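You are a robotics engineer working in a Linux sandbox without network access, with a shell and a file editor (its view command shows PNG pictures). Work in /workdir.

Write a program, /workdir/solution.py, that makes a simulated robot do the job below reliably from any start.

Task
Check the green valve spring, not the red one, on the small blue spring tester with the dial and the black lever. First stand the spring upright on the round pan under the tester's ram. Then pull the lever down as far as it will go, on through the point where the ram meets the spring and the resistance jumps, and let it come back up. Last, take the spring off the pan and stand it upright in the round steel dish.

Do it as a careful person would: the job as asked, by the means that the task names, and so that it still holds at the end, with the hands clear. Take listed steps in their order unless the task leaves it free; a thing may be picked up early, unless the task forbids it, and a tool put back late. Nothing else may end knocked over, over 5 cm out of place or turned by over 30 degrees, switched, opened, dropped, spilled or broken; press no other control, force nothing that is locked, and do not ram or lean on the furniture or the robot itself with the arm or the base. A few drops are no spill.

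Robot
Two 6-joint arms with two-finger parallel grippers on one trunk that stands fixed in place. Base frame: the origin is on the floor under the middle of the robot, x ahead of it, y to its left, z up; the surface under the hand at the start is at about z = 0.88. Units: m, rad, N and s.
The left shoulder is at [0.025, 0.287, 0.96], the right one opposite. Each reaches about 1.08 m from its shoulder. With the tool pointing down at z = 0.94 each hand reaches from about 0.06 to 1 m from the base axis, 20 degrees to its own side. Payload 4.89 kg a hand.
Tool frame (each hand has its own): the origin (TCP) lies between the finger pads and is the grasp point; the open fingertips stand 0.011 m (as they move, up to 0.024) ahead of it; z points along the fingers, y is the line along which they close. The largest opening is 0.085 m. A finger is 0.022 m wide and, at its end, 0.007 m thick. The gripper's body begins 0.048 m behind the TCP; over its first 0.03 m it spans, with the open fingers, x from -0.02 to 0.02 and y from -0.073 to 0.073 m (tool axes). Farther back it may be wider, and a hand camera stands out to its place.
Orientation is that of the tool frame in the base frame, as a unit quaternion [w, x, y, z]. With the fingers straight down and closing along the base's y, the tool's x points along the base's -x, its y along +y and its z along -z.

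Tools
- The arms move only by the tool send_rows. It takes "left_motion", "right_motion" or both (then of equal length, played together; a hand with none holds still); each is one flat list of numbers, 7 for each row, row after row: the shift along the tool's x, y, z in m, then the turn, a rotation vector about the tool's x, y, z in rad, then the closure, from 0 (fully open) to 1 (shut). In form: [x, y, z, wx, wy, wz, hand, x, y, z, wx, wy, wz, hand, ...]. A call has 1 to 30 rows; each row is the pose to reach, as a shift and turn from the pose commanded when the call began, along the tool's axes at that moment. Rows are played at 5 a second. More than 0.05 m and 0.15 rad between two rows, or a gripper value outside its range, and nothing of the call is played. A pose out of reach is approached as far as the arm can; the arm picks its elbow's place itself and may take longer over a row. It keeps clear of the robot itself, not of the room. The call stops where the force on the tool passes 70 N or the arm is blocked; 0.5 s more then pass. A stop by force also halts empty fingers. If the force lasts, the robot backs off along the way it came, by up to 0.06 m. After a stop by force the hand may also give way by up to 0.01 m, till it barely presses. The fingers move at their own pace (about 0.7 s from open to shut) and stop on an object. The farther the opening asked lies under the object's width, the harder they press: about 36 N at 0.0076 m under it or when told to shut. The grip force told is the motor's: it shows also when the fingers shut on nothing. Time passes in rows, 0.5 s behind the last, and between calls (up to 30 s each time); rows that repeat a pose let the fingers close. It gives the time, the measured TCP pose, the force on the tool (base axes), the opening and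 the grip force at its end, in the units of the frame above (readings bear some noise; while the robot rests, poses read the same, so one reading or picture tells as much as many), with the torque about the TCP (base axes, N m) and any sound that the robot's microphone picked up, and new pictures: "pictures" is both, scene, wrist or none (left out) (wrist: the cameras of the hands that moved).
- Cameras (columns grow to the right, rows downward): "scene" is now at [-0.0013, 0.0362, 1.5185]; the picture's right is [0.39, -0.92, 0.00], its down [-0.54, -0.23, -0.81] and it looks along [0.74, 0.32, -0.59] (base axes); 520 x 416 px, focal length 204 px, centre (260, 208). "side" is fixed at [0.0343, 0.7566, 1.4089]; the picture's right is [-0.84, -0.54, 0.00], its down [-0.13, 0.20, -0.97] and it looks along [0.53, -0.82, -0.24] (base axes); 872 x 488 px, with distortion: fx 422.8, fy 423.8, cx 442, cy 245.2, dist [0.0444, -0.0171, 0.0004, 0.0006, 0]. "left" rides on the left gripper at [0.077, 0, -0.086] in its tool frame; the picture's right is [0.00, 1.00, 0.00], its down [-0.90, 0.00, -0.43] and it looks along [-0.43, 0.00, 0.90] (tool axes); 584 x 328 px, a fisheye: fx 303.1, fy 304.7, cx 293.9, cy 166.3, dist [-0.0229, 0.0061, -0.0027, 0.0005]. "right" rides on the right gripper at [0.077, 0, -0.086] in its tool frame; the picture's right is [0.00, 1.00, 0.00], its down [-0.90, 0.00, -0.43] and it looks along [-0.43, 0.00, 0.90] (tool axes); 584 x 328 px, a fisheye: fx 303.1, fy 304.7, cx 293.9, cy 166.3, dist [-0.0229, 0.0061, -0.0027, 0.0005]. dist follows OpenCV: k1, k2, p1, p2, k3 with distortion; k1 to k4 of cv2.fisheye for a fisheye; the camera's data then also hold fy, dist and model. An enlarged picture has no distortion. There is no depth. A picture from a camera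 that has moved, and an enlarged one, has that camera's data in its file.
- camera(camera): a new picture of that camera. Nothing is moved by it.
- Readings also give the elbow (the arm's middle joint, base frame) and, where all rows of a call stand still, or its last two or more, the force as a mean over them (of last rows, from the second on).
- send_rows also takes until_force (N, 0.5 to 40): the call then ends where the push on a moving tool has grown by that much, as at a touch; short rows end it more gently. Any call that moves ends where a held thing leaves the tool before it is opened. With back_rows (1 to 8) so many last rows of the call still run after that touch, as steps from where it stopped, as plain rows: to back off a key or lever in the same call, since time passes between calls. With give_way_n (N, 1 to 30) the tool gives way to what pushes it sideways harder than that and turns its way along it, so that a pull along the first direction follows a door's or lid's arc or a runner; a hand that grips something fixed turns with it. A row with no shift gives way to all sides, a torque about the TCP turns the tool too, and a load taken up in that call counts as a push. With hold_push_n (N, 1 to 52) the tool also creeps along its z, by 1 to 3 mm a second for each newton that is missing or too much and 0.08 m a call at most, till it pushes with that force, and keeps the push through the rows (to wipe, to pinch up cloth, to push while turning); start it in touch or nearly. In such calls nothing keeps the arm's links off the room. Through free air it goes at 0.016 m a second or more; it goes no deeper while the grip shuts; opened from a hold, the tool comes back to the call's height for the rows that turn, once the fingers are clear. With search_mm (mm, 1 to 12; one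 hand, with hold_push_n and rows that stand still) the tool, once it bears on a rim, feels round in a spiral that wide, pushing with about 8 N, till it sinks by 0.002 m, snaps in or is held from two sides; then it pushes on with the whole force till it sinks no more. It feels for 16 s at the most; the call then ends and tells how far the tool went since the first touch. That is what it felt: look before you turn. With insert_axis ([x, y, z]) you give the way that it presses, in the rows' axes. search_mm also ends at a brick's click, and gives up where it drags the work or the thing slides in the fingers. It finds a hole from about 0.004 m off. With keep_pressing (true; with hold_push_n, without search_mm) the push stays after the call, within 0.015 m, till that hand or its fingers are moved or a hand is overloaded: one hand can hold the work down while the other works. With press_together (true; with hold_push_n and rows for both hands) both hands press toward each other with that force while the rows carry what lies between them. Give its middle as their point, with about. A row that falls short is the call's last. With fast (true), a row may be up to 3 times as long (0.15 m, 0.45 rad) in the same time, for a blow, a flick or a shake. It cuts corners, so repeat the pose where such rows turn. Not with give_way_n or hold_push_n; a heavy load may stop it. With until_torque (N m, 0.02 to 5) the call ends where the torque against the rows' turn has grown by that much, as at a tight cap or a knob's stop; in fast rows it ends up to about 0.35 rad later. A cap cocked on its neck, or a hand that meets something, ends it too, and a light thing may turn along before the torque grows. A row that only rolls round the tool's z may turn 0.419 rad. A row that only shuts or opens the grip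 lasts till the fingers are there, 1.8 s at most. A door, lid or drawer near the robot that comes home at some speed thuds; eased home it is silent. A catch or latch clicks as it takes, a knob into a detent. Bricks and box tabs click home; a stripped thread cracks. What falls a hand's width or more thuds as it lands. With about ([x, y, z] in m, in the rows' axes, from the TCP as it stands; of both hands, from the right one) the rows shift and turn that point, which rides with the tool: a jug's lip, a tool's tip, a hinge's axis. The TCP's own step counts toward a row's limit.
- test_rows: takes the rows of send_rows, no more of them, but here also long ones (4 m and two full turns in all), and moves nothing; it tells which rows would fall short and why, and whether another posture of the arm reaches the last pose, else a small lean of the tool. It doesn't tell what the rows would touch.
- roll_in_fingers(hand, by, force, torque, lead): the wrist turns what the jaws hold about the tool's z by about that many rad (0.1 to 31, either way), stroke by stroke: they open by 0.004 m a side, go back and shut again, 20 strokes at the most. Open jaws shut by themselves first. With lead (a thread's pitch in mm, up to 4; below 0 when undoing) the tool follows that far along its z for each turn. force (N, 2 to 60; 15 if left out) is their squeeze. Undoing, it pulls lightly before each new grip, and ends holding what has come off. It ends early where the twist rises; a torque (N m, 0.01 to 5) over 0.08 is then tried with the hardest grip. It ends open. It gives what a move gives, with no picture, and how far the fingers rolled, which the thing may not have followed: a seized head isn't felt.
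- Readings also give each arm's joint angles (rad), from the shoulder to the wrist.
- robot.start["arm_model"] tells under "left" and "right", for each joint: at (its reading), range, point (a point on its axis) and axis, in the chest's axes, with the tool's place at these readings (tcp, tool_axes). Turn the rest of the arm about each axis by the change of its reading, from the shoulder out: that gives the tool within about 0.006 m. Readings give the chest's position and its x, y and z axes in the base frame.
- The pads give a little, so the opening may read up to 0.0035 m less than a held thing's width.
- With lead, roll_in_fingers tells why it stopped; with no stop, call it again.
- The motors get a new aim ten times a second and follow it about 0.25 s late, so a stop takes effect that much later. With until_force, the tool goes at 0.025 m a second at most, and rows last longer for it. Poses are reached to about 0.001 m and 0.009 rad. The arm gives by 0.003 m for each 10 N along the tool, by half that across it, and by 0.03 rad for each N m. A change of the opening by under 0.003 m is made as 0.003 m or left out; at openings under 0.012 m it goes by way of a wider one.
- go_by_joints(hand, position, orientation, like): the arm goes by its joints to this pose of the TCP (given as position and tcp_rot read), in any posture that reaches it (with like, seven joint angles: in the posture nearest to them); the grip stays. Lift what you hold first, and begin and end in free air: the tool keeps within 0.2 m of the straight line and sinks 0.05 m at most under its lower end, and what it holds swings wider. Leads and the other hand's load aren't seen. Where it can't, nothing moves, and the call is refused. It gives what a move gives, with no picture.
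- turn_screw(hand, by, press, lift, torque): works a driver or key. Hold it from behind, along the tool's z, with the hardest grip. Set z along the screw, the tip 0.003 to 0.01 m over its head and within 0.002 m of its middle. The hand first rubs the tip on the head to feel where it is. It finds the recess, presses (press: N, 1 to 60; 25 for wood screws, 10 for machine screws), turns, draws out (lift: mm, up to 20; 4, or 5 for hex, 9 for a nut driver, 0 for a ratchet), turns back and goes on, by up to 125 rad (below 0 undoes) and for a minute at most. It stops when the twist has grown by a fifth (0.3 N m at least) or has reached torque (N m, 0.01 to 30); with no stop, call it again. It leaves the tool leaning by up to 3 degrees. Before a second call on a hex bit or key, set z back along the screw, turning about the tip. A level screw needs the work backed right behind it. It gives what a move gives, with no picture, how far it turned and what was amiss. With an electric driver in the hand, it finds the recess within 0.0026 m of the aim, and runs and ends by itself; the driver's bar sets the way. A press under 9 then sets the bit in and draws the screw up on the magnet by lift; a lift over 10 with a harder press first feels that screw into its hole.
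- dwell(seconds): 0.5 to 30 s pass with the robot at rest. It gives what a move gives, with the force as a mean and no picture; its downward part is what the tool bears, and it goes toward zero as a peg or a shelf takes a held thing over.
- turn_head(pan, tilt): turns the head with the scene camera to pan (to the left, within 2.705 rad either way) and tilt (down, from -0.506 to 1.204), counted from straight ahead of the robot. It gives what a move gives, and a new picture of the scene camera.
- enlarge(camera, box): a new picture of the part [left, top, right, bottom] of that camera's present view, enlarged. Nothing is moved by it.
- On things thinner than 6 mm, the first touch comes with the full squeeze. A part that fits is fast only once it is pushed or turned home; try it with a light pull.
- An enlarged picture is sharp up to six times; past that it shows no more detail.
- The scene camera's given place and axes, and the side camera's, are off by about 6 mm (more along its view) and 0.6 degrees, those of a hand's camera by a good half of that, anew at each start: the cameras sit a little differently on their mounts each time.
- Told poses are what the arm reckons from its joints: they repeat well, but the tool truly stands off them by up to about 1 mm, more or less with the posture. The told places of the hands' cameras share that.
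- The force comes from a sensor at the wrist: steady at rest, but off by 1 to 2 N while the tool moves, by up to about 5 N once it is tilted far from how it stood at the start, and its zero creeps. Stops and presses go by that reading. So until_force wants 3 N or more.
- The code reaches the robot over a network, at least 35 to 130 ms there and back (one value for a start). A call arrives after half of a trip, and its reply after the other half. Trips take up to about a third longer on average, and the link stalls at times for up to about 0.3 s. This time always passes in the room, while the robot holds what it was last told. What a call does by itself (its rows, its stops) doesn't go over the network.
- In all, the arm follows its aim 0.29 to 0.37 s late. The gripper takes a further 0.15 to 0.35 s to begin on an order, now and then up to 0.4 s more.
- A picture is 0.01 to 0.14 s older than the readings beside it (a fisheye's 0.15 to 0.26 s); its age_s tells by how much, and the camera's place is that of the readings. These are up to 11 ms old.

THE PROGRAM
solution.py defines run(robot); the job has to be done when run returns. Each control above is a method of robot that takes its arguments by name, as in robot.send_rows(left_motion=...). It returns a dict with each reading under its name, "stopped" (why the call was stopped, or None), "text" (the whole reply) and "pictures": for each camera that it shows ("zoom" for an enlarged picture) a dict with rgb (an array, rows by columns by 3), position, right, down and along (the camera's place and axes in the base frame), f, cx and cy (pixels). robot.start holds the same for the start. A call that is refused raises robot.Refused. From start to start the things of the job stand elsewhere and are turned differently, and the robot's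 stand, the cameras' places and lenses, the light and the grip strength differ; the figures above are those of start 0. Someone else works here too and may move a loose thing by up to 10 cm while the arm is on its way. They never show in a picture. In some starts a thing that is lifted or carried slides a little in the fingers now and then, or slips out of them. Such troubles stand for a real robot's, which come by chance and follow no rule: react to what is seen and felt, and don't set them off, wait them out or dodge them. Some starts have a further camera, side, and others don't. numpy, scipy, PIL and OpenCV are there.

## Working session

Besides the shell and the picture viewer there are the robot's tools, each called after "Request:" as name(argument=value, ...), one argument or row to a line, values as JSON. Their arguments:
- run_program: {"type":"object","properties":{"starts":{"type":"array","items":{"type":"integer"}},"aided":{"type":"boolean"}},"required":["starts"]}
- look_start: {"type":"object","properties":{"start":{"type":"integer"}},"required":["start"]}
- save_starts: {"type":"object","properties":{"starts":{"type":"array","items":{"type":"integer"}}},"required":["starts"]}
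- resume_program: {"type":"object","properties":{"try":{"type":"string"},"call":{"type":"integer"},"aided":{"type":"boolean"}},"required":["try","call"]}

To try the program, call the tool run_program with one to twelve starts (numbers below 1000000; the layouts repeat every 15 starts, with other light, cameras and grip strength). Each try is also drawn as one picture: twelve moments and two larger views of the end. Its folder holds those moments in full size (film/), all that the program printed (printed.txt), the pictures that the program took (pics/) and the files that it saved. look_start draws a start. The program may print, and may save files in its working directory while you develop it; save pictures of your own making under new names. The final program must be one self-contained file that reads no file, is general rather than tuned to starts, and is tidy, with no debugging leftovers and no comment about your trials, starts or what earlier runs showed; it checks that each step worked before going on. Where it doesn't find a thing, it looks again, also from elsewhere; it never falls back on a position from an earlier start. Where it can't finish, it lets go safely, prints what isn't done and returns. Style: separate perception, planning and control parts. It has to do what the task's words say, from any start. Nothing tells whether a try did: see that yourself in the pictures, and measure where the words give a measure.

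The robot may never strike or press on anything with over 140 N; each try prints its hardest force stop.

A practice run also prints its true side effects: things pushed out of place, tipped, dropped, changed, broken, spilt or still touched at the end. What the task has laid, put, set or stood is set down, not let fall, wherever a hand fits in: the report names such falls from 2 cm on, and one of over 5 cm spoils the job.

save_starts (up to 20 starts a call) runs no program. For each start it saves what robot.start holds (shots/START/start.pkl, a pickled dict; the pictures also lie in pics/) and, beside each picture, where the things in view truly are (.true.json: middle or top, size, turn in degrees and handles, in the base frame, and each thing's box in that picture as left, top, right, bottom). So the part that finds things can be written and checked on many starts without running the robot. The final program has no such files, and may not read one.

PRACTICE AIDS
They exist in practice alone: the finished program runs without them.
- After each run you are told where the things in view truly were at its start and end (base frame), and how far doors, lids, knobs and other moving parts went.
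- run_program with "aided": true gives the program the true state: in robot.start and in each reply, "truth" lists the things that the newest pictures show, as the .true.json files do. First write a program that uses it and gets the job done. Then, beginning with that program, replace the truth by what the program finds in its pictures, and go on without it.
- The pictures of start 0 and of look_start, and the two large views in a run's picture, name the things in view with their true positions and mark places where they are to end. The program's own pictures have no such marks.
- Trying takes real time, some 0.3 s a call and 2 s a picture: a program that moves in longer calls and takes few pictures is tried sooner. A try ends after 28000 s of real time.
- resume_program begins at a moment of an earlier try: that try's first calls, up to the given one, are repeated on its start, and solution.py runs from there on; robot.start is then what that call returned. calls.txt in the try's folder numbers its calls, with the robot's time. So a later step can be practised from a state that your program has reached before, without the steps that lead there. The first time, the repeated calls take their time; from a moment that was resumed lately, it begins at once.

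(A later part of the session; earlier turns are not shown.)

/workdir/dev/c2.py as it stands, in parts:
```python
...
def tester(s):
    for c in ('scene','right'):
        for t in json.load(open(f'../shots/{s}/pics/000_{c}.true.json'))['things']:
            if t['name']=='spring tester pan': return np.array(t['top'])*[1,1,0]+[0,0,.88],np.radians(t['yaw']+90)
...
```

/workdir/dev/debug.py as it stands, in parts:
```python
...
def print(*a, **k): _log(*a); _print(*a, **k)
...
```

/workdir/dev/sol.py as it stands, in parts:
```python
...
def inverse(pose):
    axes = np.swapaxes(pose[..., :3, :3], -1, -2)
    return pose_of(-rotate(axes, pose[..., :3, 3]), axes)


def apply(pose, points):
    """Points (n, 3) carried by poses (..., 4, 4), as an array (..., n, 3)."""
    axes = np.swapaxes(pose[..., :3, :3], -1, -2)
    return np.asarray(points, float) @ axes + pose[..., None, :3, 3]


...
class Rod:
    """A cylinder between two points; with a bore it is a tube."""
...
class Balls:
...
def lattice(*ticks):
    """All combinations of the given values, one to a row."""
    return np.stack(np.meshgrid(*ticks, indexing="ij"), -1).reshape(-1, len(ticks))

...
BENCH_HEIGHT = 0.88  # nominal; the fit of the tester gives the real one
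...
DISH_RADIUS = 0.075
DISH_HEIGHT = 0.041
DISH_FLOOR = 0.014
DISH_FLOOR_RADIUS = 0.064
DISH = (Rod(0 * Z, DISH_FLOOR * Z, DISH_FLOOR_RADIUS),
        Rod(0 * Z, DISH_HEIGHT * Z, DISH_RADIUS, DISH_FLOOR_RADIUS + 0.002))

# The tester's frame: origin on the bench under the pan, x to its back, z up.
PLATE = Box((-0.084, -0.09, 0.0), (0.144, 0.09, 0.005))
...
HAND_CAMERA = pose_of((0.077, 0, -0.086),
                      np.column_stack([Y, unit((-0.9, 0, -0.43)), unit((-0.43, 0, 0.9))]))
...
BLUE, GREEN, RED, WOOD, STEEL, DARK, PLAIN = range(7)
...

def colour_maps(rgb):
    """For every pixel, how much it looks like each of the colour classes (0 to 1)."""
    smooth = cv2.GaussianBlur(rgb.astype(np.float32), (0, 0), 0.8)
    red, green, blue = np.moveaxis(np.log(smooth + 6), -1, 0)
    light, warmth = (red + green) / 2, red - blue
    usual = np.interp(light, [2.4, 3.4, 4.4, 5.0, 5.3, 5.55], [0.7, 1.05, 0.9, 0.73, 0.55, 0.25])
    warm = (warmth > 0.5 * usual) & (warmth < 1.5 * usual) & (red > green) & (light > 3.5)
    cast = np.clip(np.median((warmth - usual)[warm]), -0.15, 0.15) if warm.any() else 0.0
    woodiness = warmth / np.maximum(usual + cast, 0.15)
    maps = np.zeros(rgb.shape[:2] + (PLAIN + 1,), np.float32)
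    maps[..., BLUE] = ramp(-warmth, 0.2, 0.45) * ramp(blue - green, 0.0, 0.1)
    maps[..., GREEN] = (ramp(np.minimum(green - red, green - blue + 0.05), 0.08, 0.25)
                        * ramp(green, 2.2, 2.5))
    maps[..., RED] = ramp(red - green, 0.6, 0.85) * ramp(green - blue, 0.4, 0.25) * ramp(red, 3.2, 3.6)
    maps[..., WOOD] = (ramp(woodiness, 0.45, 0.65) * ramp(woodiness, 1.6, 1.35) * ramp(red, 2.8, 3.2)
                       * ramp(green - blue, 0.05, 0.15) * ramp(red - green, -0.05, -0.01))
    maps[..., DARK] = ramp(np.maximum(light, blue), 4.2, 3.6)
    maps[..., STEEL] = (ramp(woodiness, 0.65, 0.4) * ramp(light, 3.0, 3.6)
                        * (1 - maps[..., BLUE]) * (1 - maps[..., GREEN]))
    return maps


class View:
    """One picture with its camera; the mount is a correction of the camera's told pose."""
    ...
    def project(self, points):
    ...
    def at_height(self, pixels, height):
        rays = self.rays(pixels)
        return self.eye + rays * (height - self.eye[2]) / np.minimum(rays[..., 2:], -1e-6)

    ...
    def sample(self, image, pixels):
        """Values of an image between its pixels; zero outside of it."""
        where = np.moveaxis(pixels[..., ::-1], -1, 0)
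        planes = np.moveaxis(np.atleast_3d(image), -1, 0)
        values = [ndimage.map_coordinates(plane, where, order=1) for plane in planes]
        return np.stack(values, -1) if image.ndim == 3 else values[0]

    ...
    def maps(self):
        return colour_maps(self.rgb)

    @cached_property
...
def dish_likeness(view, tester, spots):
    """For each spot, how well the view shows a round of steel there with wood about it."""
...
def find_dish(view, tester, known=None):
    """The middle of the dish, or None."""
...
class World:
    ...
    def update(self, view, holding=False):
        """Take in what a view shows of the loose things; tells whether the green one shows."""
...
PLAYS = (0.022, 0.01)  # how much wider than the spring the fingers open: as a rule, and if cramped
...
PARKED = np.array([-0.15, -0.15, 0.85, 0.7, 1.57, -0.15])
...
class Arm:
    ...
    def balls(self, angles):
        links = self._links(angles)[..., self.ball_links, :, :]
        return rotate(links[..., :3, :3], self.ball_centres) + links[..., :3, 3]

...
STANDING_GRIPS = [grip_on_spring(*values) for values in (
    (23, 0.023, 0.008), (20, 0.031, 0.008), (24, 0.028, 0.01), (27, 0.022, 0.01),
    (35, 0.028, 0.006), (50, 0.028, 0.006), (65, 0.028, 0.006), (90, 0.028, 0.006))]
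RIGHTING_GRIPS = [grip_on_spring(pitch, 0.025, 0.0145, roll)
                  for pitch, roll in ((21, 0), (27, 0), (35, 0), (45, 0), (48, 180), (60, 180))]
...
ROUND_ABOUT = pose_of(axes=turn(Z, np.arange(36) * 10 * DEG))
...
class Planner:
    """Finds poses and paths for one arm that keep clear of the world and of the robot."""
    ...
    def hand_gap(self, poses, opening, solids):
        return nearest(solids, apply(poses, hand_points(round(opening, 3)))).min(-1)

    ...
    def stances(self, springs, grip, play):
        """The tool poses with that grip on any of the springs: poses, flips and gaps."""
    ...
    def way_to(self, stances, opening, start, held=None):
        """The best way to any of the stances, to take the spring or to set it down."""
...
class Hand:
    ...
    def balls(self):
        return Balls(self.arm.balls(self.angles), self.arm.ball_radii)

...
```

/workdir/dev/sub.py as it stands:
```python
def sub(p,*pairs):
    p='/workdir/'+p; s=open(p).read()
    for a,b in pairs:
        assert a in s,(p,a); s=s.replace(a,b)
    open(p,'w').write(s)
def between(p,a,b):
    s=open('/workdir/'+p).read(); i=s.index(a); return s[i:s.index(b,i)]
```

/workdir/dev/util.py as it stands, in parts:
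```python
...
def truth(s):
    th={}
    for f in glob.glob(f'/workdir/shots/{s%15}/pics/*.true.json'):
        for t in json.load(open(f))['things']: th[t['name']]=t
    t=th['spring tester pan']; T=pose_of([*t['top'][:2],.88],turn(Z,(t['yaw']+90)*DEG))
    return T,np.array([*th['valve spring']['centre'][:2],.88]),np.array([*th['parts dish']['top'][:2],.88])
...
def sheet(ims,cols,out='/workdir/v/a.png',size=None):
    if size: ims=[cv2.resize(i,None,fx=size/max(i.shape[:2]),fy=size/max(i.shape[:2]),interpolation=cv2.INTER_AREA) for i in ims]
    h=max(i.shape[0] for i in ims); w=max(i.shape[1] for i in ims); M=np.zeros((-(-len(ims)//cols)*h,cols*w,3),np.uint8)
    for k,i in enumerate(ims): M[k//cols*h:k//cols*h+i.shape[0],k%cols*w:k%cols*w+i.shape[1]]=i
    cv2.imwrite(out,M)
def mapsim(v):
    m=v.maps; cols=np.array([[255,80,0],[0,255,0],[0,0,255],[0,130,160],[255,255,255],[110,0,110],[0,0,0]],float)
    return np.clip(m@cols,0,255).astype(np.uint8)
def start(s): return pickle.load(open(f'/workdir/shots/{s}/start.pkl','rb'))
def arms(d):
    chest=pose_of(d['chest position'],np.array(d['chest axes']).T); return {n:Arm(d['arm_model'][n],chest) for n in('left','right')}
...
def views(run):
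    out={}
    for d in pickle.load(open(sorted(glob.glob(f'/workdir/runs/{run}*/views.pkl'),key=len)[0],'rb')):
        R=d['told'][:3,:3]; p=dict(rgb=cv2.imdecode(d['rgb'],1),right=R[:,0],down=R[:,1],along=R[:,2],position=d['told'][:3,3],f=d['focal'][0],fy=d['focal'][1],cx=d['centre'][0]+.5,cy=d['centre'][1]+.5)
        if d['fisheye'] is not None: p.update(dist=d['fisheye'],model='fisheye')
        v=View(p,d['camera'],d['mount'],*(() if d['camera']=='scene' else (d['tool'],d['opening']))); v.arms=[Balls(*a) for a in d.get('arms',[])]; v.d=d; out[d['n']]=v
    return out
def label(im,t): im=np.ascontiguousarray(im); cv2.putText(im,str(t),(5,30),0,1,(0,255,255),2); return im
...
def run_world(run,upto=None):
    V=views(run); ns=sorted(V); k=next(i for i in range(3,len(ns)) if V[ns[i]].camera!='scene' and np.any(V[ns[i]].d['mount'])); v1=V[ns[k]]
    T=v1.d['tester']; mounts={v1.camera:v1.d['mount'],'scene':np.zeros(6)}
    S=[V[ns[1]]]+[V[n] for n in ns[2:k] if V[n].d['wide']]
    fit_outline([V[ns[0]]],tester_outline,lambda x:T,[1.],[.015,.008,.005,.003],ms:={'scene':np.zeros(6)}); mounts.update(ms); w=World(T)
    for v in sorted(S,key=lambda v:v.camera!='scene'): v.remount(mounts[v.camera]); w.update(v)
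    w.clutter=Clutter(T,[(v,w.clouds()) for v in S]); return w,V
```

View /workdir/runs/019_start112/film.png

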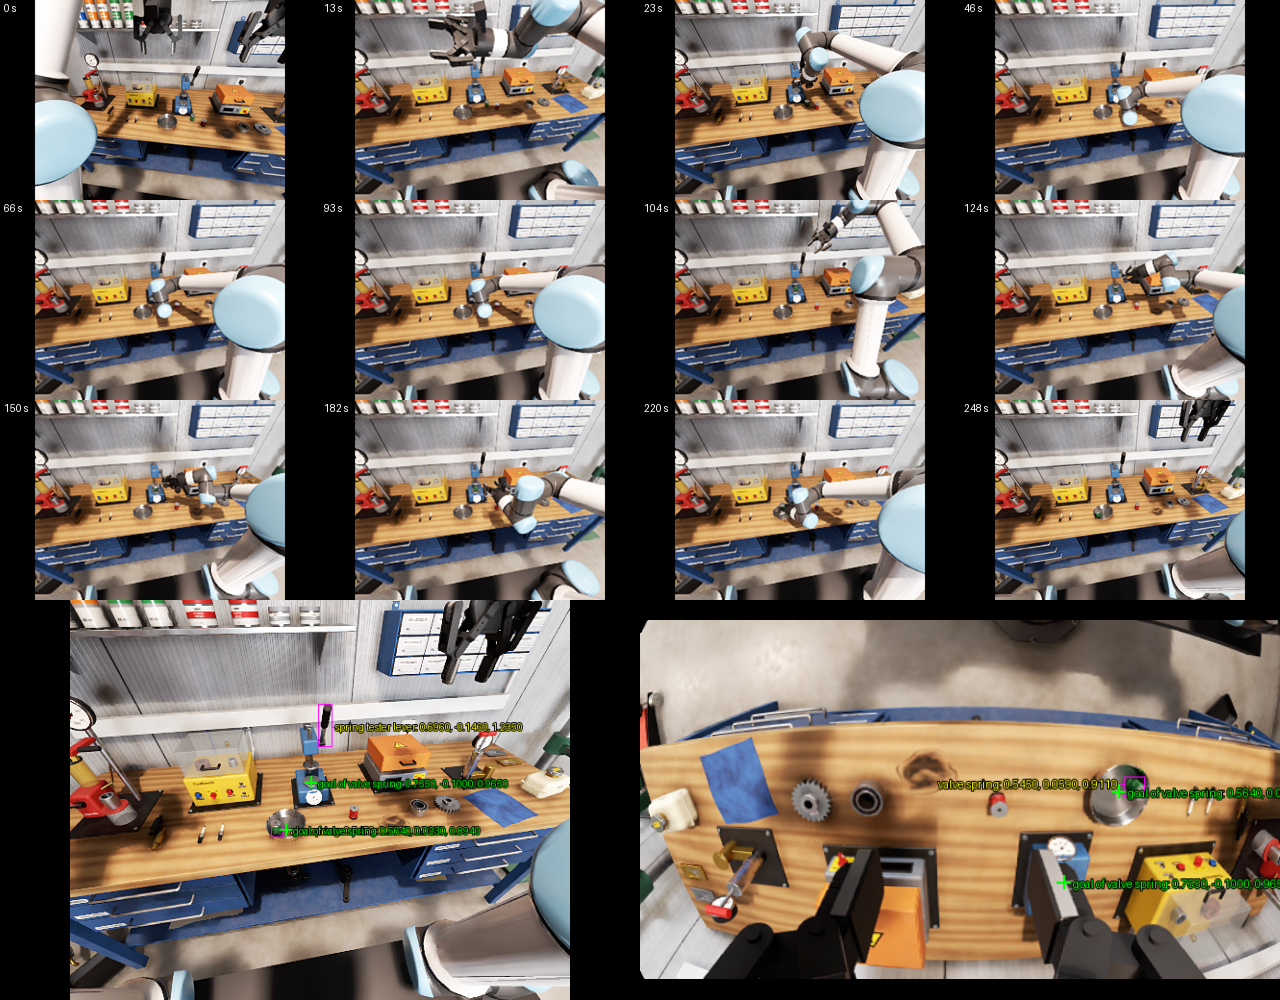

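```bash
cd /workdir && grep -v "aim\|travel" runs/019_start120/log.txt | cut -c1-180 | grep -n -B3 -A3 UNSURE | head -60; cd dev; cat > p6.py <<'E'
from util import *
w,V=run_world('019_start112'); A=arms(start(7)); v=V[112]; w.dish=v.d['dish']; w.update(v); print(w.green,w.dish,[r[:3,3] for r in w.reds])
o=A['left']; pl=Planner(w,A['right'],np.array([0.52,0.17,1.92,0.16,-1.57,0]),Balls(o.balls(PARKED),o.ball_radii))
for g in STANDING_GRIPS:
  for play in PLAYS:
    st=pl.stances(w.green[None],g,play); fin=(w.green@ROUND_ABOUT@g)
    print(len(st[0]),[round(pl.hand_gap(fin,.0344+play,[s]).max()*1e3,1) for s in pl.fixed], len(st[0]) and pl.way_to(st,.0344+play,pl.angles) is not None)
E
python3 p6.py
```

```text
1:[  3   0.0]  see#3 scene G (array([ 0.591, -0.035,  0.891]), 1) R [ 0.484 -0.095  0.892] D UNSURE
2-[ 22  25.2] pads [-0.5243  2.6423  4.8102] 0.98
3:[ 22  25.2]  see#10 scene G (array([ 0.546, -0.051,  0.9  ]), 0) R - D UNSURE
4:[ 22  25.2]  see#14 scene G (array([ 0.547, -0.048,  0.9  ]), 0) R - D UNSURE
5:[ 22  25.2]  see#18 scene G (array([ 0.547, -0.048,  0.9  ]), 0) R - D UNSURE
6:[ 22  25.2]  see#22 scene G (array([ 0.546, -0.051,  0.9  ]), 0) R - D UNSURE
7:[ 22  25.2]  see#9 left G - R [0.745 0.451 0.9  ] D UNSURE
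8-[ 22  25.2]  see#13 left G (array([ 0.579, -0.049,  0.899]), 1) R [ 0.502 -0.109  0.899] D [0.548 0.187 0.896]
9-[ 22  25.2]  see#17 left G (array([ 0.58 , -0.05 ,  0.899]), 1) R [ 0.502 -0.111  0.899] D [0.55  0.186 0.896]
10-[ 22  25.2]  see#21 left G (array([ 0.579, -0.048,  0.899]), 1) R [ 0.502 -0.108  0.899] D [0.548 0.187 0.896]
[[ 1.      0.0004  0.      0.5458]
 [-0.0004  1.      0.      0.0576]
 [ 0.      0.      1.      0.8968]
 [ 0.      0.      0.      1.    ]] [0.5656 0.0197 0.8828] [array([ 0.5638, -0.2626,  0.9008]), array([0.795 , 0.3157, 0.9008])]
0 [np.float64(129.5), np.float64(-2.6), np.float64(269.8), np.float64(337.2), np.float64(21.7), np.float64(203.8)] 0
0 [np.float64(126.5), np.float64(-2.6), np.float64(267.4), np.float64(335.1), np.float64(21.7), np.float64(201.1)] 0
0 [np.float64(129.8), np.float64(-1.1), np.float64(270.5), np.float64(337.8), np.float64(24.4), np.float64(204.1)] 0
0 [np.float64(126.8), np.float64(-0.9), np.float64(268.0), np.float64(335.6), np.float64(24.4), np.float64(201.4)] 0
0 [np.float64(131.2), np.float64(-1.4), np.float64(271.7), np.float64(339.0), np.float64(28.6), np.float64(205.5)] 0
0 [np.float64(128.2), np.float64(-1.1), np.float64(269.3), np.float64(336.9), np.float64(27.7), np.float64(202.9)] 0
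0 [np.float64(130.9), np.float64(-1.9), np.float64(271.2), np.float64(338.6), np.float64(22.4), np.float64(205.2)] 0
0 [np.float64(128.0), np.float64(-1.9), np.float64(268.8), np.float64(336.5), np.float64(21.4), np.float64(202.6)] 0
0 [np.float64(126.9), np.float64(1.1), np.float64(267.3), np.float64(334.6), np.float64(25.9), np.float64(201.2)] 0
0 [np.float64(124.2), np.float64(1.7), np.float64(265.0), np.float64(332.7), np.float64(24.7), np.float64(198.7)] 0
0 [np.float64(125.5), np.float64(-0.2), np.float64(267.3), np.float64(334.6), np.float64(25.5), np.float64(200.4)] 0
0 [np.float64(124.6), np.float64(1.9), np.float64(265.4), np.float64(333.1), np.float64(23.8), np.float64(199.2)] 0
0 [np.float64(104.7), np.float64(1.6), np.float64(264.1), np.float64(328.1), np.float64(26.2), np.float64(177.7)] 0
0 [np.float64(106.8), np.float64(2.8), np.float64(264.1), np.float64(328.1), np.float64(24.2), np.float64(179.5)] 0
0 [np.float64(88.3), np.float64(-0.3), np.float64(245.8), np.float64(310.2), np.float64(29.6), np.float64(162.0)] 0
0 [np.float64(88.3), np.float64(3.4), np.float64(245.8), np.float64(310.2), np.float64(27.5), np.float64(162.0)] 0
```

```bash
cd /workdir/dev; python3 - <<'E'
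from util import *
ims=[]
for r,ns in (('019_start120',(3,10,14)),('019_start126',(3,)),('019_start119',(3,10))):
    V=views(r)
    for n in ns:
        v=V[n]; im=v.rgb[...,::-1].copy(); im[v.free<.5]=im[v.free<.5]//2+np.array([100,0,100],np.uint8); ims.append(label(im,r[-3:]+':%d'%n))
sheet(ims,3,size=520)
E
```

```text
(no output)
```

View /workdir/v/a.png

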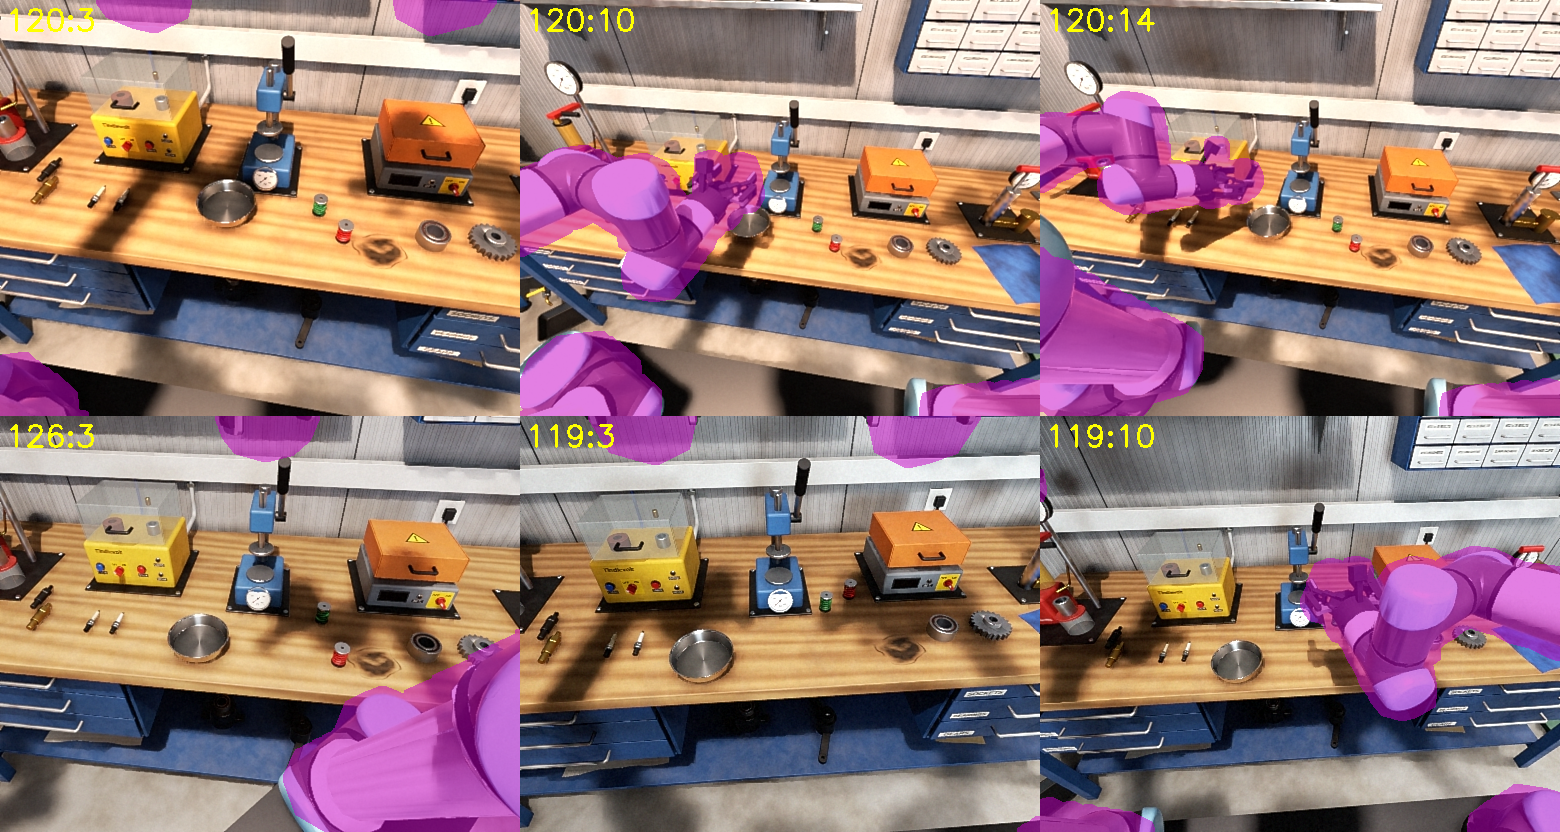

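```bash
cd /workdir/dev; cat > d6.py <<'E'
from util import *
from multiprocessing import Pool
runs=[os.path.basename(r) for r in sorted(glob.glob('/workdir/runs/01[5-9]_start*')+glob.glob('/workdir/runs/02*_start*'))]
def one(r):
    s=int(r.split('start')[1]); T,g,di=truth(s); w,V=run_world(r); out=[]
    for n in sorted(V):
        v=V[n]
        if n>22 or not (v.d['wide'] or n==3) or (v.camera=='scene' and n!=3): continue
        sp=di+[0,0,w.tester[2,3]-.88]+lattice(*[np.linspace(-.012,.012,5)]*2,[0]); p=find_dish(v,w.tester)
        out.append('%s%.2f%s'%(v.camera[0],dish_likeness(v,w.tester,sp).max(),'-' if p is None else '+' if np.linalg.norm((p-di)[:2])<.012 else '!'))
    return r,' '.join(out)
for r in Pool(2).map(one,runs,1): print(*r)
V=views('019_start120'); sheet([x for n in (3,13) for x in (V[n].rgb[...,::-1],mapsim(V[n]))],2,size=700)
E
python3 d6.py
```

```text
015_start13 s0.88+ r0.00- r0.88- r0.93+ r0.72+
015_start3 s0.89+ r0.04- r0.50- r1.00+ r0.86+
015_start5 s0.59+ l0.06- l0.68- l0.89+ l0.60-
015_start6 s0.88+ r0.22- r0.55- r1.00+ r0.44-
015_start7 s0.87+ r0.00- r0.41- r1.00+ r0.85+
015_start8 s0.66+ r0.07- r0.71- r0.72+ r0.71-
016_start10 s0.81+ r0.02- r0.83- r0.81+ r0.68+
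016_start11 s0.87+ r0.00- r0.88- r0.95+ r0.71+
016_start12 s0.92+ r0.00- r0.46- r1.00+ r0.91-
016_start14 s0.88+ r0.00- r0.76- r0.93+ r0.77+
016_start15 s0.91+ l0.11- l0.95+ l0.97+ l0.79-
016_start16 s0.87+ r0.00- r0.93- r0.97+ r0.80+
016_start17 s0.98+ r0.20- r0.84- r0.99+ r0.94+
016_start19 s1.00+ r0.15- r0.73- r0.98+ r0.99+
016_start9 s0.92+ r0.11- r0.91- r0.66+
017_start11 s0.90+ r0.00- r0.88- r0.93+ r0.71+
017_start16 s0.88+ r0.00- r0.93- r0.96+ r0.81+
017_start17 s0.97+ r0.19- r0.94- r1.00+ r0.95+
018_start100 s0.83+ r0.04- r0.87- r0.91+ r0.75+
018_start101 s0.86+ r0.00- r0.84- r0.88+ r0.78+
018_start102 s0.89+ r0.02- r0.57- r1.00+ r0.91+
018_start103 s0.88+ r0.00- r0.88- r0.95+ r0.72+
018_start104 s0.92+ r0.00- r0.88- r0.87- r0.65+
018_start105 s0.87+ l0.15- l1.00+ l0.97+ l0.80-
018_start106 s0.88+ r0.13- r0.87+ r0.97+ r0.78+
018_start107 s0.98+ r0.11- r0.96- r1.00+ r0.94+
018_start108 s0.89+ r0.00- r0.06- r0.99+ r0.90-
018_start109 s1.00+ r0.08- r0.66- r0.95+ r0.94-
018_start110 s0.64+ l0.02- l0.51- l0.96+ l0.50-
018_start111 s0.88+ r0.00- r0.29- r1.00+ r0.20-
019_start100 s0.84+ r0.05- r0.88+ r0.93+ r0.69+
019_start111 s0.89+ r0.00- r0.33- r1.00+ r0.21-
019_start112 s0.89+ r0.07- r0.19- r1.00+ r0.88+
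019_start113 s0.71+ r0.03- r0.70+ r0.66- r0.74+
019_start114 s0.92+ r0.00- r0.09- r0.90- r0.68-
019_start115 s0.76+ r0.03- r0.83- r0.87+ r0.79+
019_start116 s0.85+ r0.00- r0.86- r0.94+ r0.71+
019_start117 s0.89+ r0.02- r0.67- r1.00+ r0.87+
019_start118 s0.90+ r0.00- r0.87- r0.96+ r0.72+
019_start119 s0.94+ r0.00- r0.71- r0.97+ r0.75+
019_start120 s0.17- l0.04- l0.99+ l0.98+ l0.88+
019_start126 s0.88+ r0.00- r0.65- r1.00+ r0.49-
```

View /workdir/v/a.png

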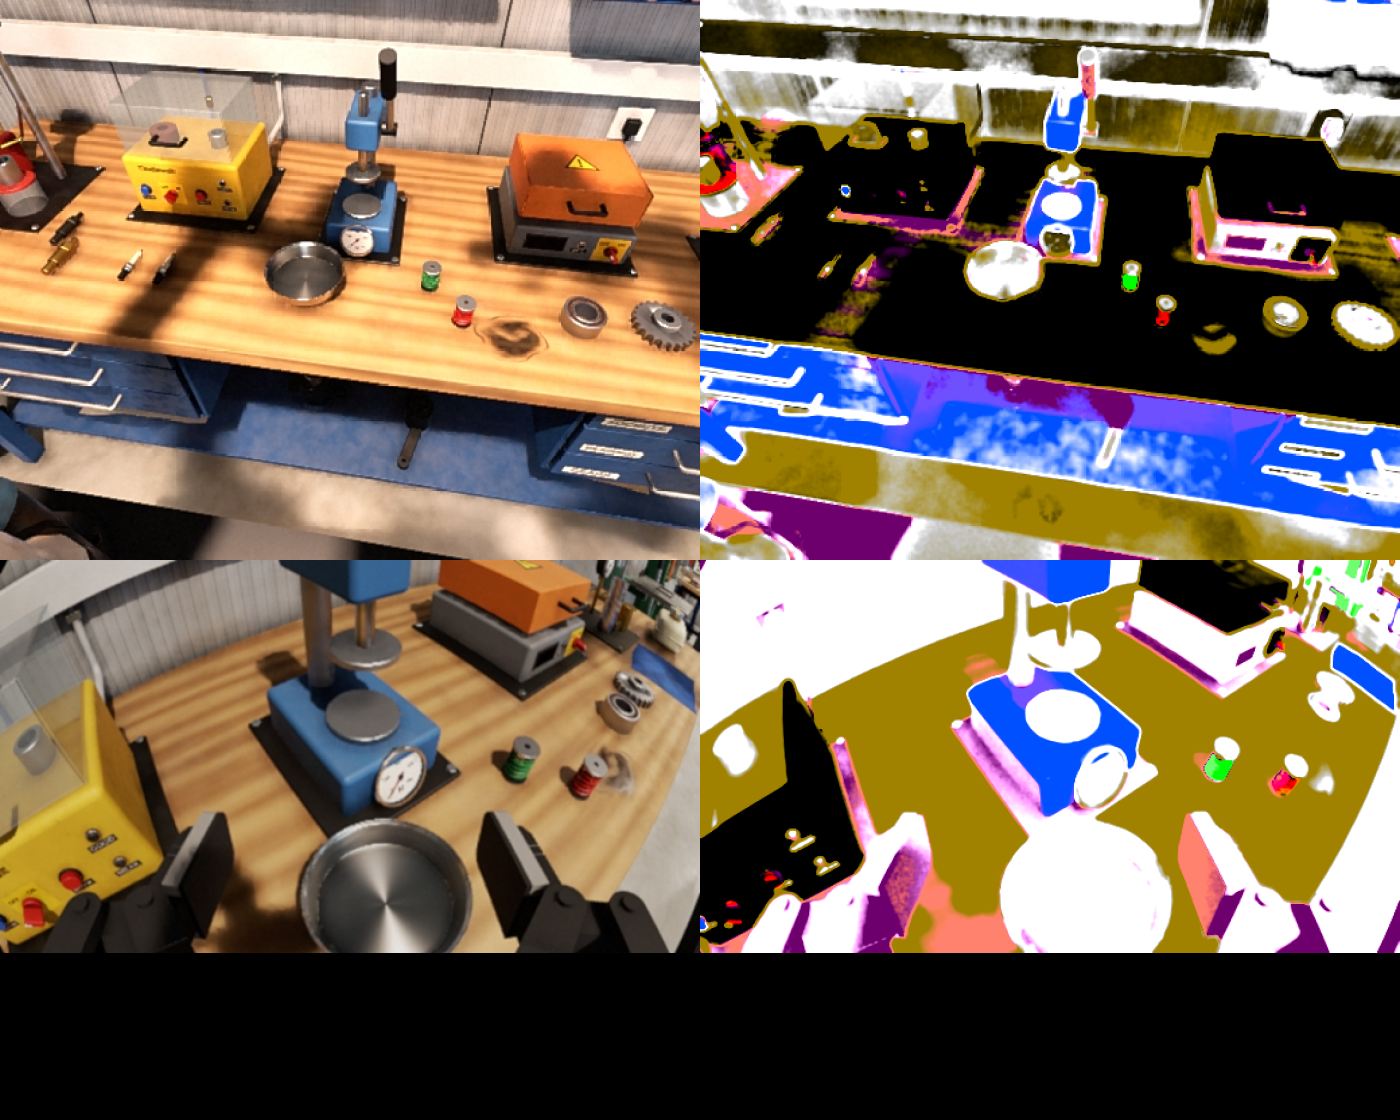

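Request:
save_starts(
  starts=[120,200,201,202,203,204,205,206,207,208,209,210,211,212,213,214,215,216,217,218],
)

```text
shots/120: start.pkl, pics/000_scene.true.json, pics/000_right.true.json, pics/000_left.true.json, pics/000_side.true.json
shots/200: start.pkl, pics/000_scene.true.json, pics/000_right.true.json, pics/000_left.true.json, pics/000_side.true.json
shots/201: start.pkl, pics/000_scene.true.json, pics/000_right.true.json, pics/000_left.true.json, pics/000_side.true.json
shots/202: start.pkl, pics/000_scene.true.json, pics/000_right.true.json, pics/000_left.true.json, pics/000_side.true.json
shots/203: start.pkl, pics/000_scene.true.json, pics/000_right.true.json, pics/000_left.true.json, pics/000_side.true.json
shots/204: start.pkl, pics/000_scene.true.json, pics/000_right.true.json, pics/000_left.true.json, pics/000_side.true.json
shots/205: start.pkl, pics/000_scene.true.json, pics/000_right.true.json, pics/000_left.true.json, pics/000_side.true.json
shots/206: start.pkl, pics/000_scene.true.json, pics/000_right.true.json, pics/000_left.true.json, pics/000_side.true.json
shots/207: start.pkl, pics/000_scene.true.json, pics/000_right.true.json, pics/000_left.true.json, pics/000_side.true.json
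shots/208: start.pkl, pics/000_scene.true.json, pics/000_right.true.json, pics/000_left.true.json, pics/000_side.true.json
shots/209: start.pkl, pics/000_scene.true.json, pics/000_right.true.json, pics/000_left.true.json, pics/000_side.true.json
shots/210: start.pkl, pics/000_scene.true.json, pics/000_right.true.json, pics/000_left.true.json, pics/000_side.true.json
shots/211: start.pkl, pics/000_scene.true.json, pics/000_right.true.json, pics/000_left.true.json, pics/000_side.true.json
shots/212: start.pkl, pics/000_scene.true.json, pics/000_right.true.json, pics/000_left.true.json, pics/000_side.true.json
shots/213: start.pkl, pics/000_scene.true.json, pics/000_right.true.json, pics/000_left.true.json, pics/000_side.true.json
shots/214: start.pkl, pics/000_scene.true.json, pics/000_right.true.json, pics/000_left.true.json, pics/000_side.true.json
shots/215: start.pkl, pics/000_scene.true.json, pics/000_right.true.json, pics/000_left.true.json, pics/000_side.true.json
shots/216: start.pkl, pics/000_scene.true.json, pics/000_right.true.json, pics/000_left.true.json, pics/000_side.true.json
shots/217: start.pkl, pics/000_scene.true.json, pics/000_right.true.json, pics/000_left.true.json, pics/000_side.true.json
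shots/218: start.pkl, pics/000_scene.true.json, pics/000_right.true.json, pics/000_left.true.json, pics/000_side.true.json
```

Request:
save_starts(
  starts=[219,220,221,222,223,224,225,226,227,228,229,230,231,232,233,234,235,236,237,238],
)

```text
shots/219: start.pkl, pics/000_scene.true.json, pics/000_right.true.json, pics/000_left.true.json, pics/000_side.true.json
shots/220: start.pkl, pics/000_scene.true.json, pics/000_right.true.json, pics/000_left.true.json, pics/000_side.true.json
shots/221: start.pkl, pics/000_scene.true.json, pics/000_right.true.json, pics/000_left.true.json, pics/000_side.true.json
shots/222: start.pkl, pics/000_scene.true.json, pics/000_right.true.json, pics/000_left.true.json, pics/000_side.true.json
shots/223: start.pkl, pics/000_scene.true.json, pics/000_right.true.json, pics/000_left.true.json, pics/000_side.true.json
shots/224: start.pkl, pics/000_scene.true.json, pics/000_right.true.json, pics/000_left.true.json, pics/000_side.true.json
shots/225: start.pkl, pics/000_scene.true.json, pics/000_right.true.json, pics/000_left.true.json, pics/000_side.true.json
shots/226: start.pkl, pics/000_scene.true.json, pics/000_right.true.json, pics/000_left.true.json, pics/000_side.true.json
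shots/227: start.pkl, pics/000_scene.true.json, pics/000_right.true.json, pics/000_left.true.json, pics/000_side.true.json
shots/228: start.pkl, pics/000_scene.true.json, pics/000_right.true.json, pics/000_left.true.json, pics/000_side.true.json
shots/229: start.pkl, pics/000_scene.true.json, pics/000_right.true.json, pics/000_left.true.json, pics/000_side.true.json
shots/230: start.pkl, pics/000_scene.true.json, pics/000_right.true.json, pics/000_left.true.json, pics/000_side.true.json
shots/231: start.pkl, pics/000_scene.true.json, pics/000_right.true.json, pics/000_left.true.json, pics/000_side.true.json
shots/232: start.pkl, pics/000_scene.true.json, pics/000_right.true.json, pics/000_left.true.json, pics/000_side.true.json
shots/233: start.pkl, pics/000_scene.true.json, pics/000_right.true.json, pics/000_left.true.json, pics/000_side.true.json
shots/234: start.pkl, pics/000_scene.true.json, pics/000_right.true.json, pics/000_left.true.json, pics/000_side.true.json
shots/235: start.pkl, pics/000_scene.true.json, pics/000_right.true.json, pics/000_left.true.json, pics/000_side.true.json
shots/236: start.pkl, pics/000_scene.true.json, pics/000_right.true.json, pics/000_left.true.json, pics/000_side.true.json
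shots/237: start.pkl, pics/000_scene.true.json, pics/000_right.true.json, pics/000_left.true.json, pics/000_side.true.json
shots/238: start.pkl, pics/000_scene.true.json, pics/000_right.true.json, pics/000_left.true.json, pics/000_side.true.json
```

Request:
save_starts(
  starts=[239,240,241,242,243,244,245,246,247,248,249,250,251,252,253,254,255,256,257,258],
)

```text
shots/239: start.pkl, pics/000_scene.true.json, pics/000_right.true.json, pics/000_left.true.json, pics/000_side.true.json
shots/240: start.pkl, pics/000_scene.true.json, pics/000_right.true.json, pics/000_left.true.json, pics/000_side.true.json
shots/241: start.pkl, pics/000_scene.true.json, pics/000_right.true.json, pics/000_left.true.json, pics/000_side.true.json
shots/242: start.pkl, pics/000_scene.true.json, pics/000_right.true.json, pics/000_left.true.json, pics/000_side.true.json
shots/243: start.pkl, pics/000_scene.true.json, pics/000_right.true.json, pics/000_left.true.json, pics/000_side.true.json
shots/244: start.pkl, pics/000_scene.true.json, pics/000_right.true.json, pics/000_left.true.json, pics/000_side.true.json
shots/245: start.pkl, pics/000_scene.true.json, pics/000_right.true.json, pics/000_left.true.json, pics/000_side.true.json
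shots/246: start.pkl, pics/000_scene.true.json, pics/000_right.true.json, pics/000_left.true.json, pics/000_side.true.json
shots/247: start.pkl, pics/000_scene.true.json, pics/000_right.true.json, pics/000_left.true.json, pics/000_side.true.json
shots/248: start.pkl, pics/000_scene.true.json, pics/000_right.true.json, pics/000_left.true.json, pics/000_side.true.json
shots/249: start.pkl, pics/000_scene.true.json, pics/000_right.true.json, pics/000_left.true.json, pics/000_side.true.json
shots/250: start.pkl, pics/000_scene.true.json, pics/000_right.true.json, pics/000_left.true.json, pics/000_side.true.json
shots/251: start.pkl, pics/000_scene.true.json, pics/000_right.true.json, pics/000_left.true.json, pics/000_side.true.json
shots/252: start.pkl, pics/000_scene.true.json, pics/000_right.true.json, pics/000_left.true.json, pics/000_side.true.json
shots/253: start.pkl, pics/000_scene.true.json, pics/000_right.true.json, pics/000_left.true.json, pics/000_side.true.json
shots/254: start.pkl, pics/000_scene.true.json, pics/000_right.true.json, pics/000_left.true.json, pics/000_side.true.json
shots/255: start.pkl, pics/000_scene.true.json, pics/000_right.true.json, pics/000_left.true.json, pics/000_side.true.json
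shots/256: start.pkl, pics/000_scene.true.json, pics/000_right.true.json, pics/000_left.true.json, pics/000_side.true.json
shots/257: start.pkl, pics/000_scene.true.json, pics/000_right.true.json, pics/000_left.true.json, pics/000_side.true.json
shots/258: start.pkl, pics/000_scene.true.json, pics/000_right.true.json, pics/000_left.true.json, pics/000_side.true.json
```

```bash
cd /workdir/dev; cat > c1.py <<'E'
from util import *
from multiprocessing import Pool
S=sorted(int(os.path.basename(p)) for p in glob.glob('/workdir/shots/*'))
def one(s):
    d=start(s); T,g,di=truth(s); out=[]
    for c in ('scene','left','right'):
        v=View(d['pictures'][c],c)
        if c!='scene': v.tool=v.told@inverse(HAND_CAMERA); v.opening=.085
        P=apply(T,lattice(np.arange(-.3,-.1,.01),np.arange(-.35,.35,.01),[0])); u=v.project(P); ok=v.sample(v.free,u)>.5
        if ok.sum()<200: continue
        u=u[ok]; r,gr,b=np.log(v.sample(v.rgb.astype(np.float32),u)+6).T; light=(r+gr)/2; w=r-b
        usual=np.interp(light,[2.4,3.4,4.4,5.0,5.3,5.55],[0.7,1.05,0.9,0.73,0.55,0.25])
        out.append((s,c,np.median(light),np.median(w-usual),np.median(w/usual),np.median(r-gr),np.median((r-gr)/w),(v.sample(v.maps[...,WOOD],u)>.5).mean()))
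    return out
if __name__=='__main__':
    R=sum(Pool(2).map(one,S),[]); A=np.array([r[2:] for r in R]); print(len(R)); print(np.percentile(A,[0,2,10,50,90,98,100],axis=0))
    for r in sorted(R,key=lambda r:r[-1])[:14]: print(r[:2],np.array(r[2:]))
E
python3 c1.py
```

```text
300
[[ 4.8282 -0.192   0.7369  0.0998     nan  0.0875]
 [ 4.9318 -0.1176  0.8235  0.1282     nan  0.5417]
 [ 5.0548 -0.0311  0.9475  0.1761     nan  0.8329]
 [ 5.2012  0.0989  1.1711  0.2319     nan  0.8636]
 [ 5.3399  0.2016  1.3693  0.3102     nan  0.9314]
 [ 5.417   0.2736  1.5593  0.3543     nan  0.9729]
 [ 5.4775  0.3332  1.871   0.3936     nan  0.9836]]
(81, 'left') [5.1967 0.2694 1.4862 0.3125 0.3853 0.0875]
(120, 'scene') [5.4222 0.3332 1.871  0.2399 0.3387 0.1143]
(33, 'right') [5.3653 0.2471 1.5973 0.2594 0.4035 0.21  ]
(245, 'right') [5.3976 0.276  1.6553 0.2627 0.365  0.2979]
(29, 'left') [5.2037 0.2635 1.4559 0.3102 0.3766 0.335 ]
(51, 'scene') [ 5.1951 -0.0861  0.8971  0.2239     nan  0.5186]
(96, 'scene') [ 4.9203 -0.192   0.7369  0.1278  0.3455  0.5421]
(81, 'scene') [5.0155 0.1499 1.2209 0.2982 0.4128 0.6   ]
(21, 'scene') [5.2133 0.1509 1.2629 0.2329 0.3779 0.6093]
(231, 'scene') [5.0787 0.152  1.2332 0.2907 0.4115 0.6229]
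(36, 'scene') [5.1864 0.0593 1.0998 0.2104 0.3478 0.7393]
(201, 'scene') [5.1552 0.0652 1.107  0.2338 0.3744 0.7393]
(6, 'scene') [5.3706 0.28   1.5906 0.2286 0.3498 0.7414]
(66, 'scene') [5.3367 0.1044 1.2136 0.1987 0.3645 0.7429]/workdir/dev/c1.py:13: RuntimeWarning: divide by zero encountered in divide
  out.append((s,c,np.median(light),np.median(w-usual),np.median(w/usual),np.median(r-gr),np.median((r-gr)/w),(v.sample(v.maps[...,WOOD],u)>.5).mean()))
/workdir/dev/c1.py:13: RuntimeWarning: invalid value encountered in divide
  out.append((s,c,np.median(light),np.median(w-usual),np.median(w/usual),np.median(r-gr),np.median((r-gr)/w),(v.sample(v.maps[...,WOOD],u)>.5).mean()))
/workdir/dev/c1.py:13: RuntimeWarning: divide by zero encountered in divide
  out.append((s,c,np.median(light),np.median(w-usual),np.median(w/usual),np.median(r-gr),np.median((r-gr)/w),(v.sample(v.maps[...,WOOD],u)>.5).mean()))
```

```bash
cd /workdir; cp dev/sol.py dev/sol_old.py; python3 - <<'E'
import sys; sys.path.insert(0,'dev')
from sub import *
sub('src/c_perception.py',
('''def colour_maps(rgb):
    """For every pixel, how much it looks like each of the colour classes (0 to 1)."""
''','''def colour_maps(rgb, bench):
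    """For every pixel, how much it looks like each of the colour classes (0 to 1).

    The picture's colour cast is judged from the given pixels, which mostly show the bench.
    """
'''),
(between('src/c_perception.py','    warm = (warmth','    woodiness ='),
'''    warm = (warmth > 0.6 * usual) & (warmth < 2.1 * usual) & (red > green) & (light > 3.5)
    columns, rows = bench[warm[bench[:, 1], bench[:, 0]]].T
    cast = np.clip(np.median((warmth - usual)[rows, columns]), -0.18, 0.22) if len(rows) > 50 else 0.08
'''),
('''        return colour_maps(self.rgb)
''','''        pixels = lattice(*[np.arange(0, length, 5) for length in self.size])
        reach = np.linalg.norm(self.at_height(pixels, BENCH_HEIGHT)[:, :2], axis=1)
        return colour_maps(self.rgb, pixels[(reach > 0.48) & (reach < 0.85)])
'''))
sub('src/b_shapes.py',('''DISH = (Rod(0 * Z, DISH_FLOOR * Z, DISH_FLOOR_RADIUS),
        Rod(0 * Z, DISH_HEIGHT * Z, DISH_RADIUS, DISH_FLOOR_RADIUS + 0.002))
''','''DISH = (Rod(0 * Z, DISH_FLOOR * Z, DISH_FLOOR_RADIUS),
        Rod(0 * Z, 0.028 * Z, DISH_RADIUS - 0.002, DISH_FLOOR_RADIUS + 0.002),
        Rod(0.028 * Z, DISH_HEIGHT * Z, DISH_RADIUS, DISH_FLOOR_RADIUS + 0.004))
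'''))
sub('src/d_planning.py',('''    (35, 0.028, 0.006), (50, 0.028, 0.006), (65, 0.028, 0.006), (90, 0.028, 0.006))]
''','''    (35, 0.028, 0.006), (50, 0.028, 0.006), (65, 0.028, 0.006), (90, 0.028, 0.006),
    (65, 0.037, 0.008), (90, 0.037, 0.008))]
'''))
E
./dbg.sh; cd dev; python3 c1.py 2>/dev/null; python3 p6.py | tail -6 | sed 's/np.float64//g'; python3 d6.py | cut -c5- | paste - - | column -t
```

```text
300
[[ 4.8282 -0.192   0.7369  0.0998     nan  0.5143]
 [ 4.9318 -0.1176  0.8235  0.1282     nan  0.7399]
 [ 5.0548 -0.0311  0.9475  0.1761     nan  0.8371]
 [ 5.2012  0.0989  1.1711  0.2319     nan  0.8636]
 [ 5.3399  0.2016  1.3693  0.3102     nan  0.9309]
 [ 5.417   0.2736  1.5593  0.3543     nan  0.9729]
 [ 5.4775  0.3332  1.871   0.3936     nan  0.9836]]
(51, 'scene') [ 5.1951 -0.0861  0.8971  0.2239     nan  0.5143]
(96, 'scene') [ 4.9203 -0.192   0.7369  0.1278  0.3455  0.5421]
(81, 'scene') [5.0155 0.1499 1.2209 0.2982 0.4128 0.5986]
(21, 'scene') [5.2133 0.1509 1.2629 0.2329 0.3779 0.6071]
(231, 'scene') [5.0787 0.152  1.2332 0.2907 0.4115 0.6229]
(6, 'scene') [5.3706 0.28   1.5906 0.2286 0.3498 0.7371]
(36, 'scene') [5.1864 0.0593 1.0998 0.2104 0.3478 0.74  ]
(201, 'scene') [5.1552 0.0652 1.107  0.2338 0.3744 0.74  ]
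(66, 'scene') [5.3367 0.1044 1.2136 0.1987 0.3645 0.7414]
(216, 'scene') [5.2339 0.1474 1.2619 0.2271 0.3542 0.7464]
(51, 'left') [5.146  0.1935 1.3267 0.232  0.2992 0.767 ]
(201, 'left') [5.2618 0.1295 1.2599 0.2066 0.3466 0.786 ]
(66, 'left') [ 5.0527 -0.0153  0.976   0.2376  0.375   0.7931]
(36, 'left') [ 5.0696 -0.0064  0.9897  0.2187  0.3513  0.8011]
0 [(88.3), (1.7), (245.8), (310.2), (29.6), (162.0)] 0
2 [(88.3), (3.6), (245.8), (310.2), (27.5), (162.0)] True
3 [(105.4), (5.4), (269.4), (332.0), (37.0), (178.4)] True
4 [(107.2), (7.9), (268.0), (332.0), (35.0), (180.2)] True
0 [(88.3), (2.4), (250.0), (313.6), (40.6), (162.0)] 0
8 [(88.3), (5.6), (250.0), (313.6), (38.5), (162.0)] Truebash: column: command not found
```

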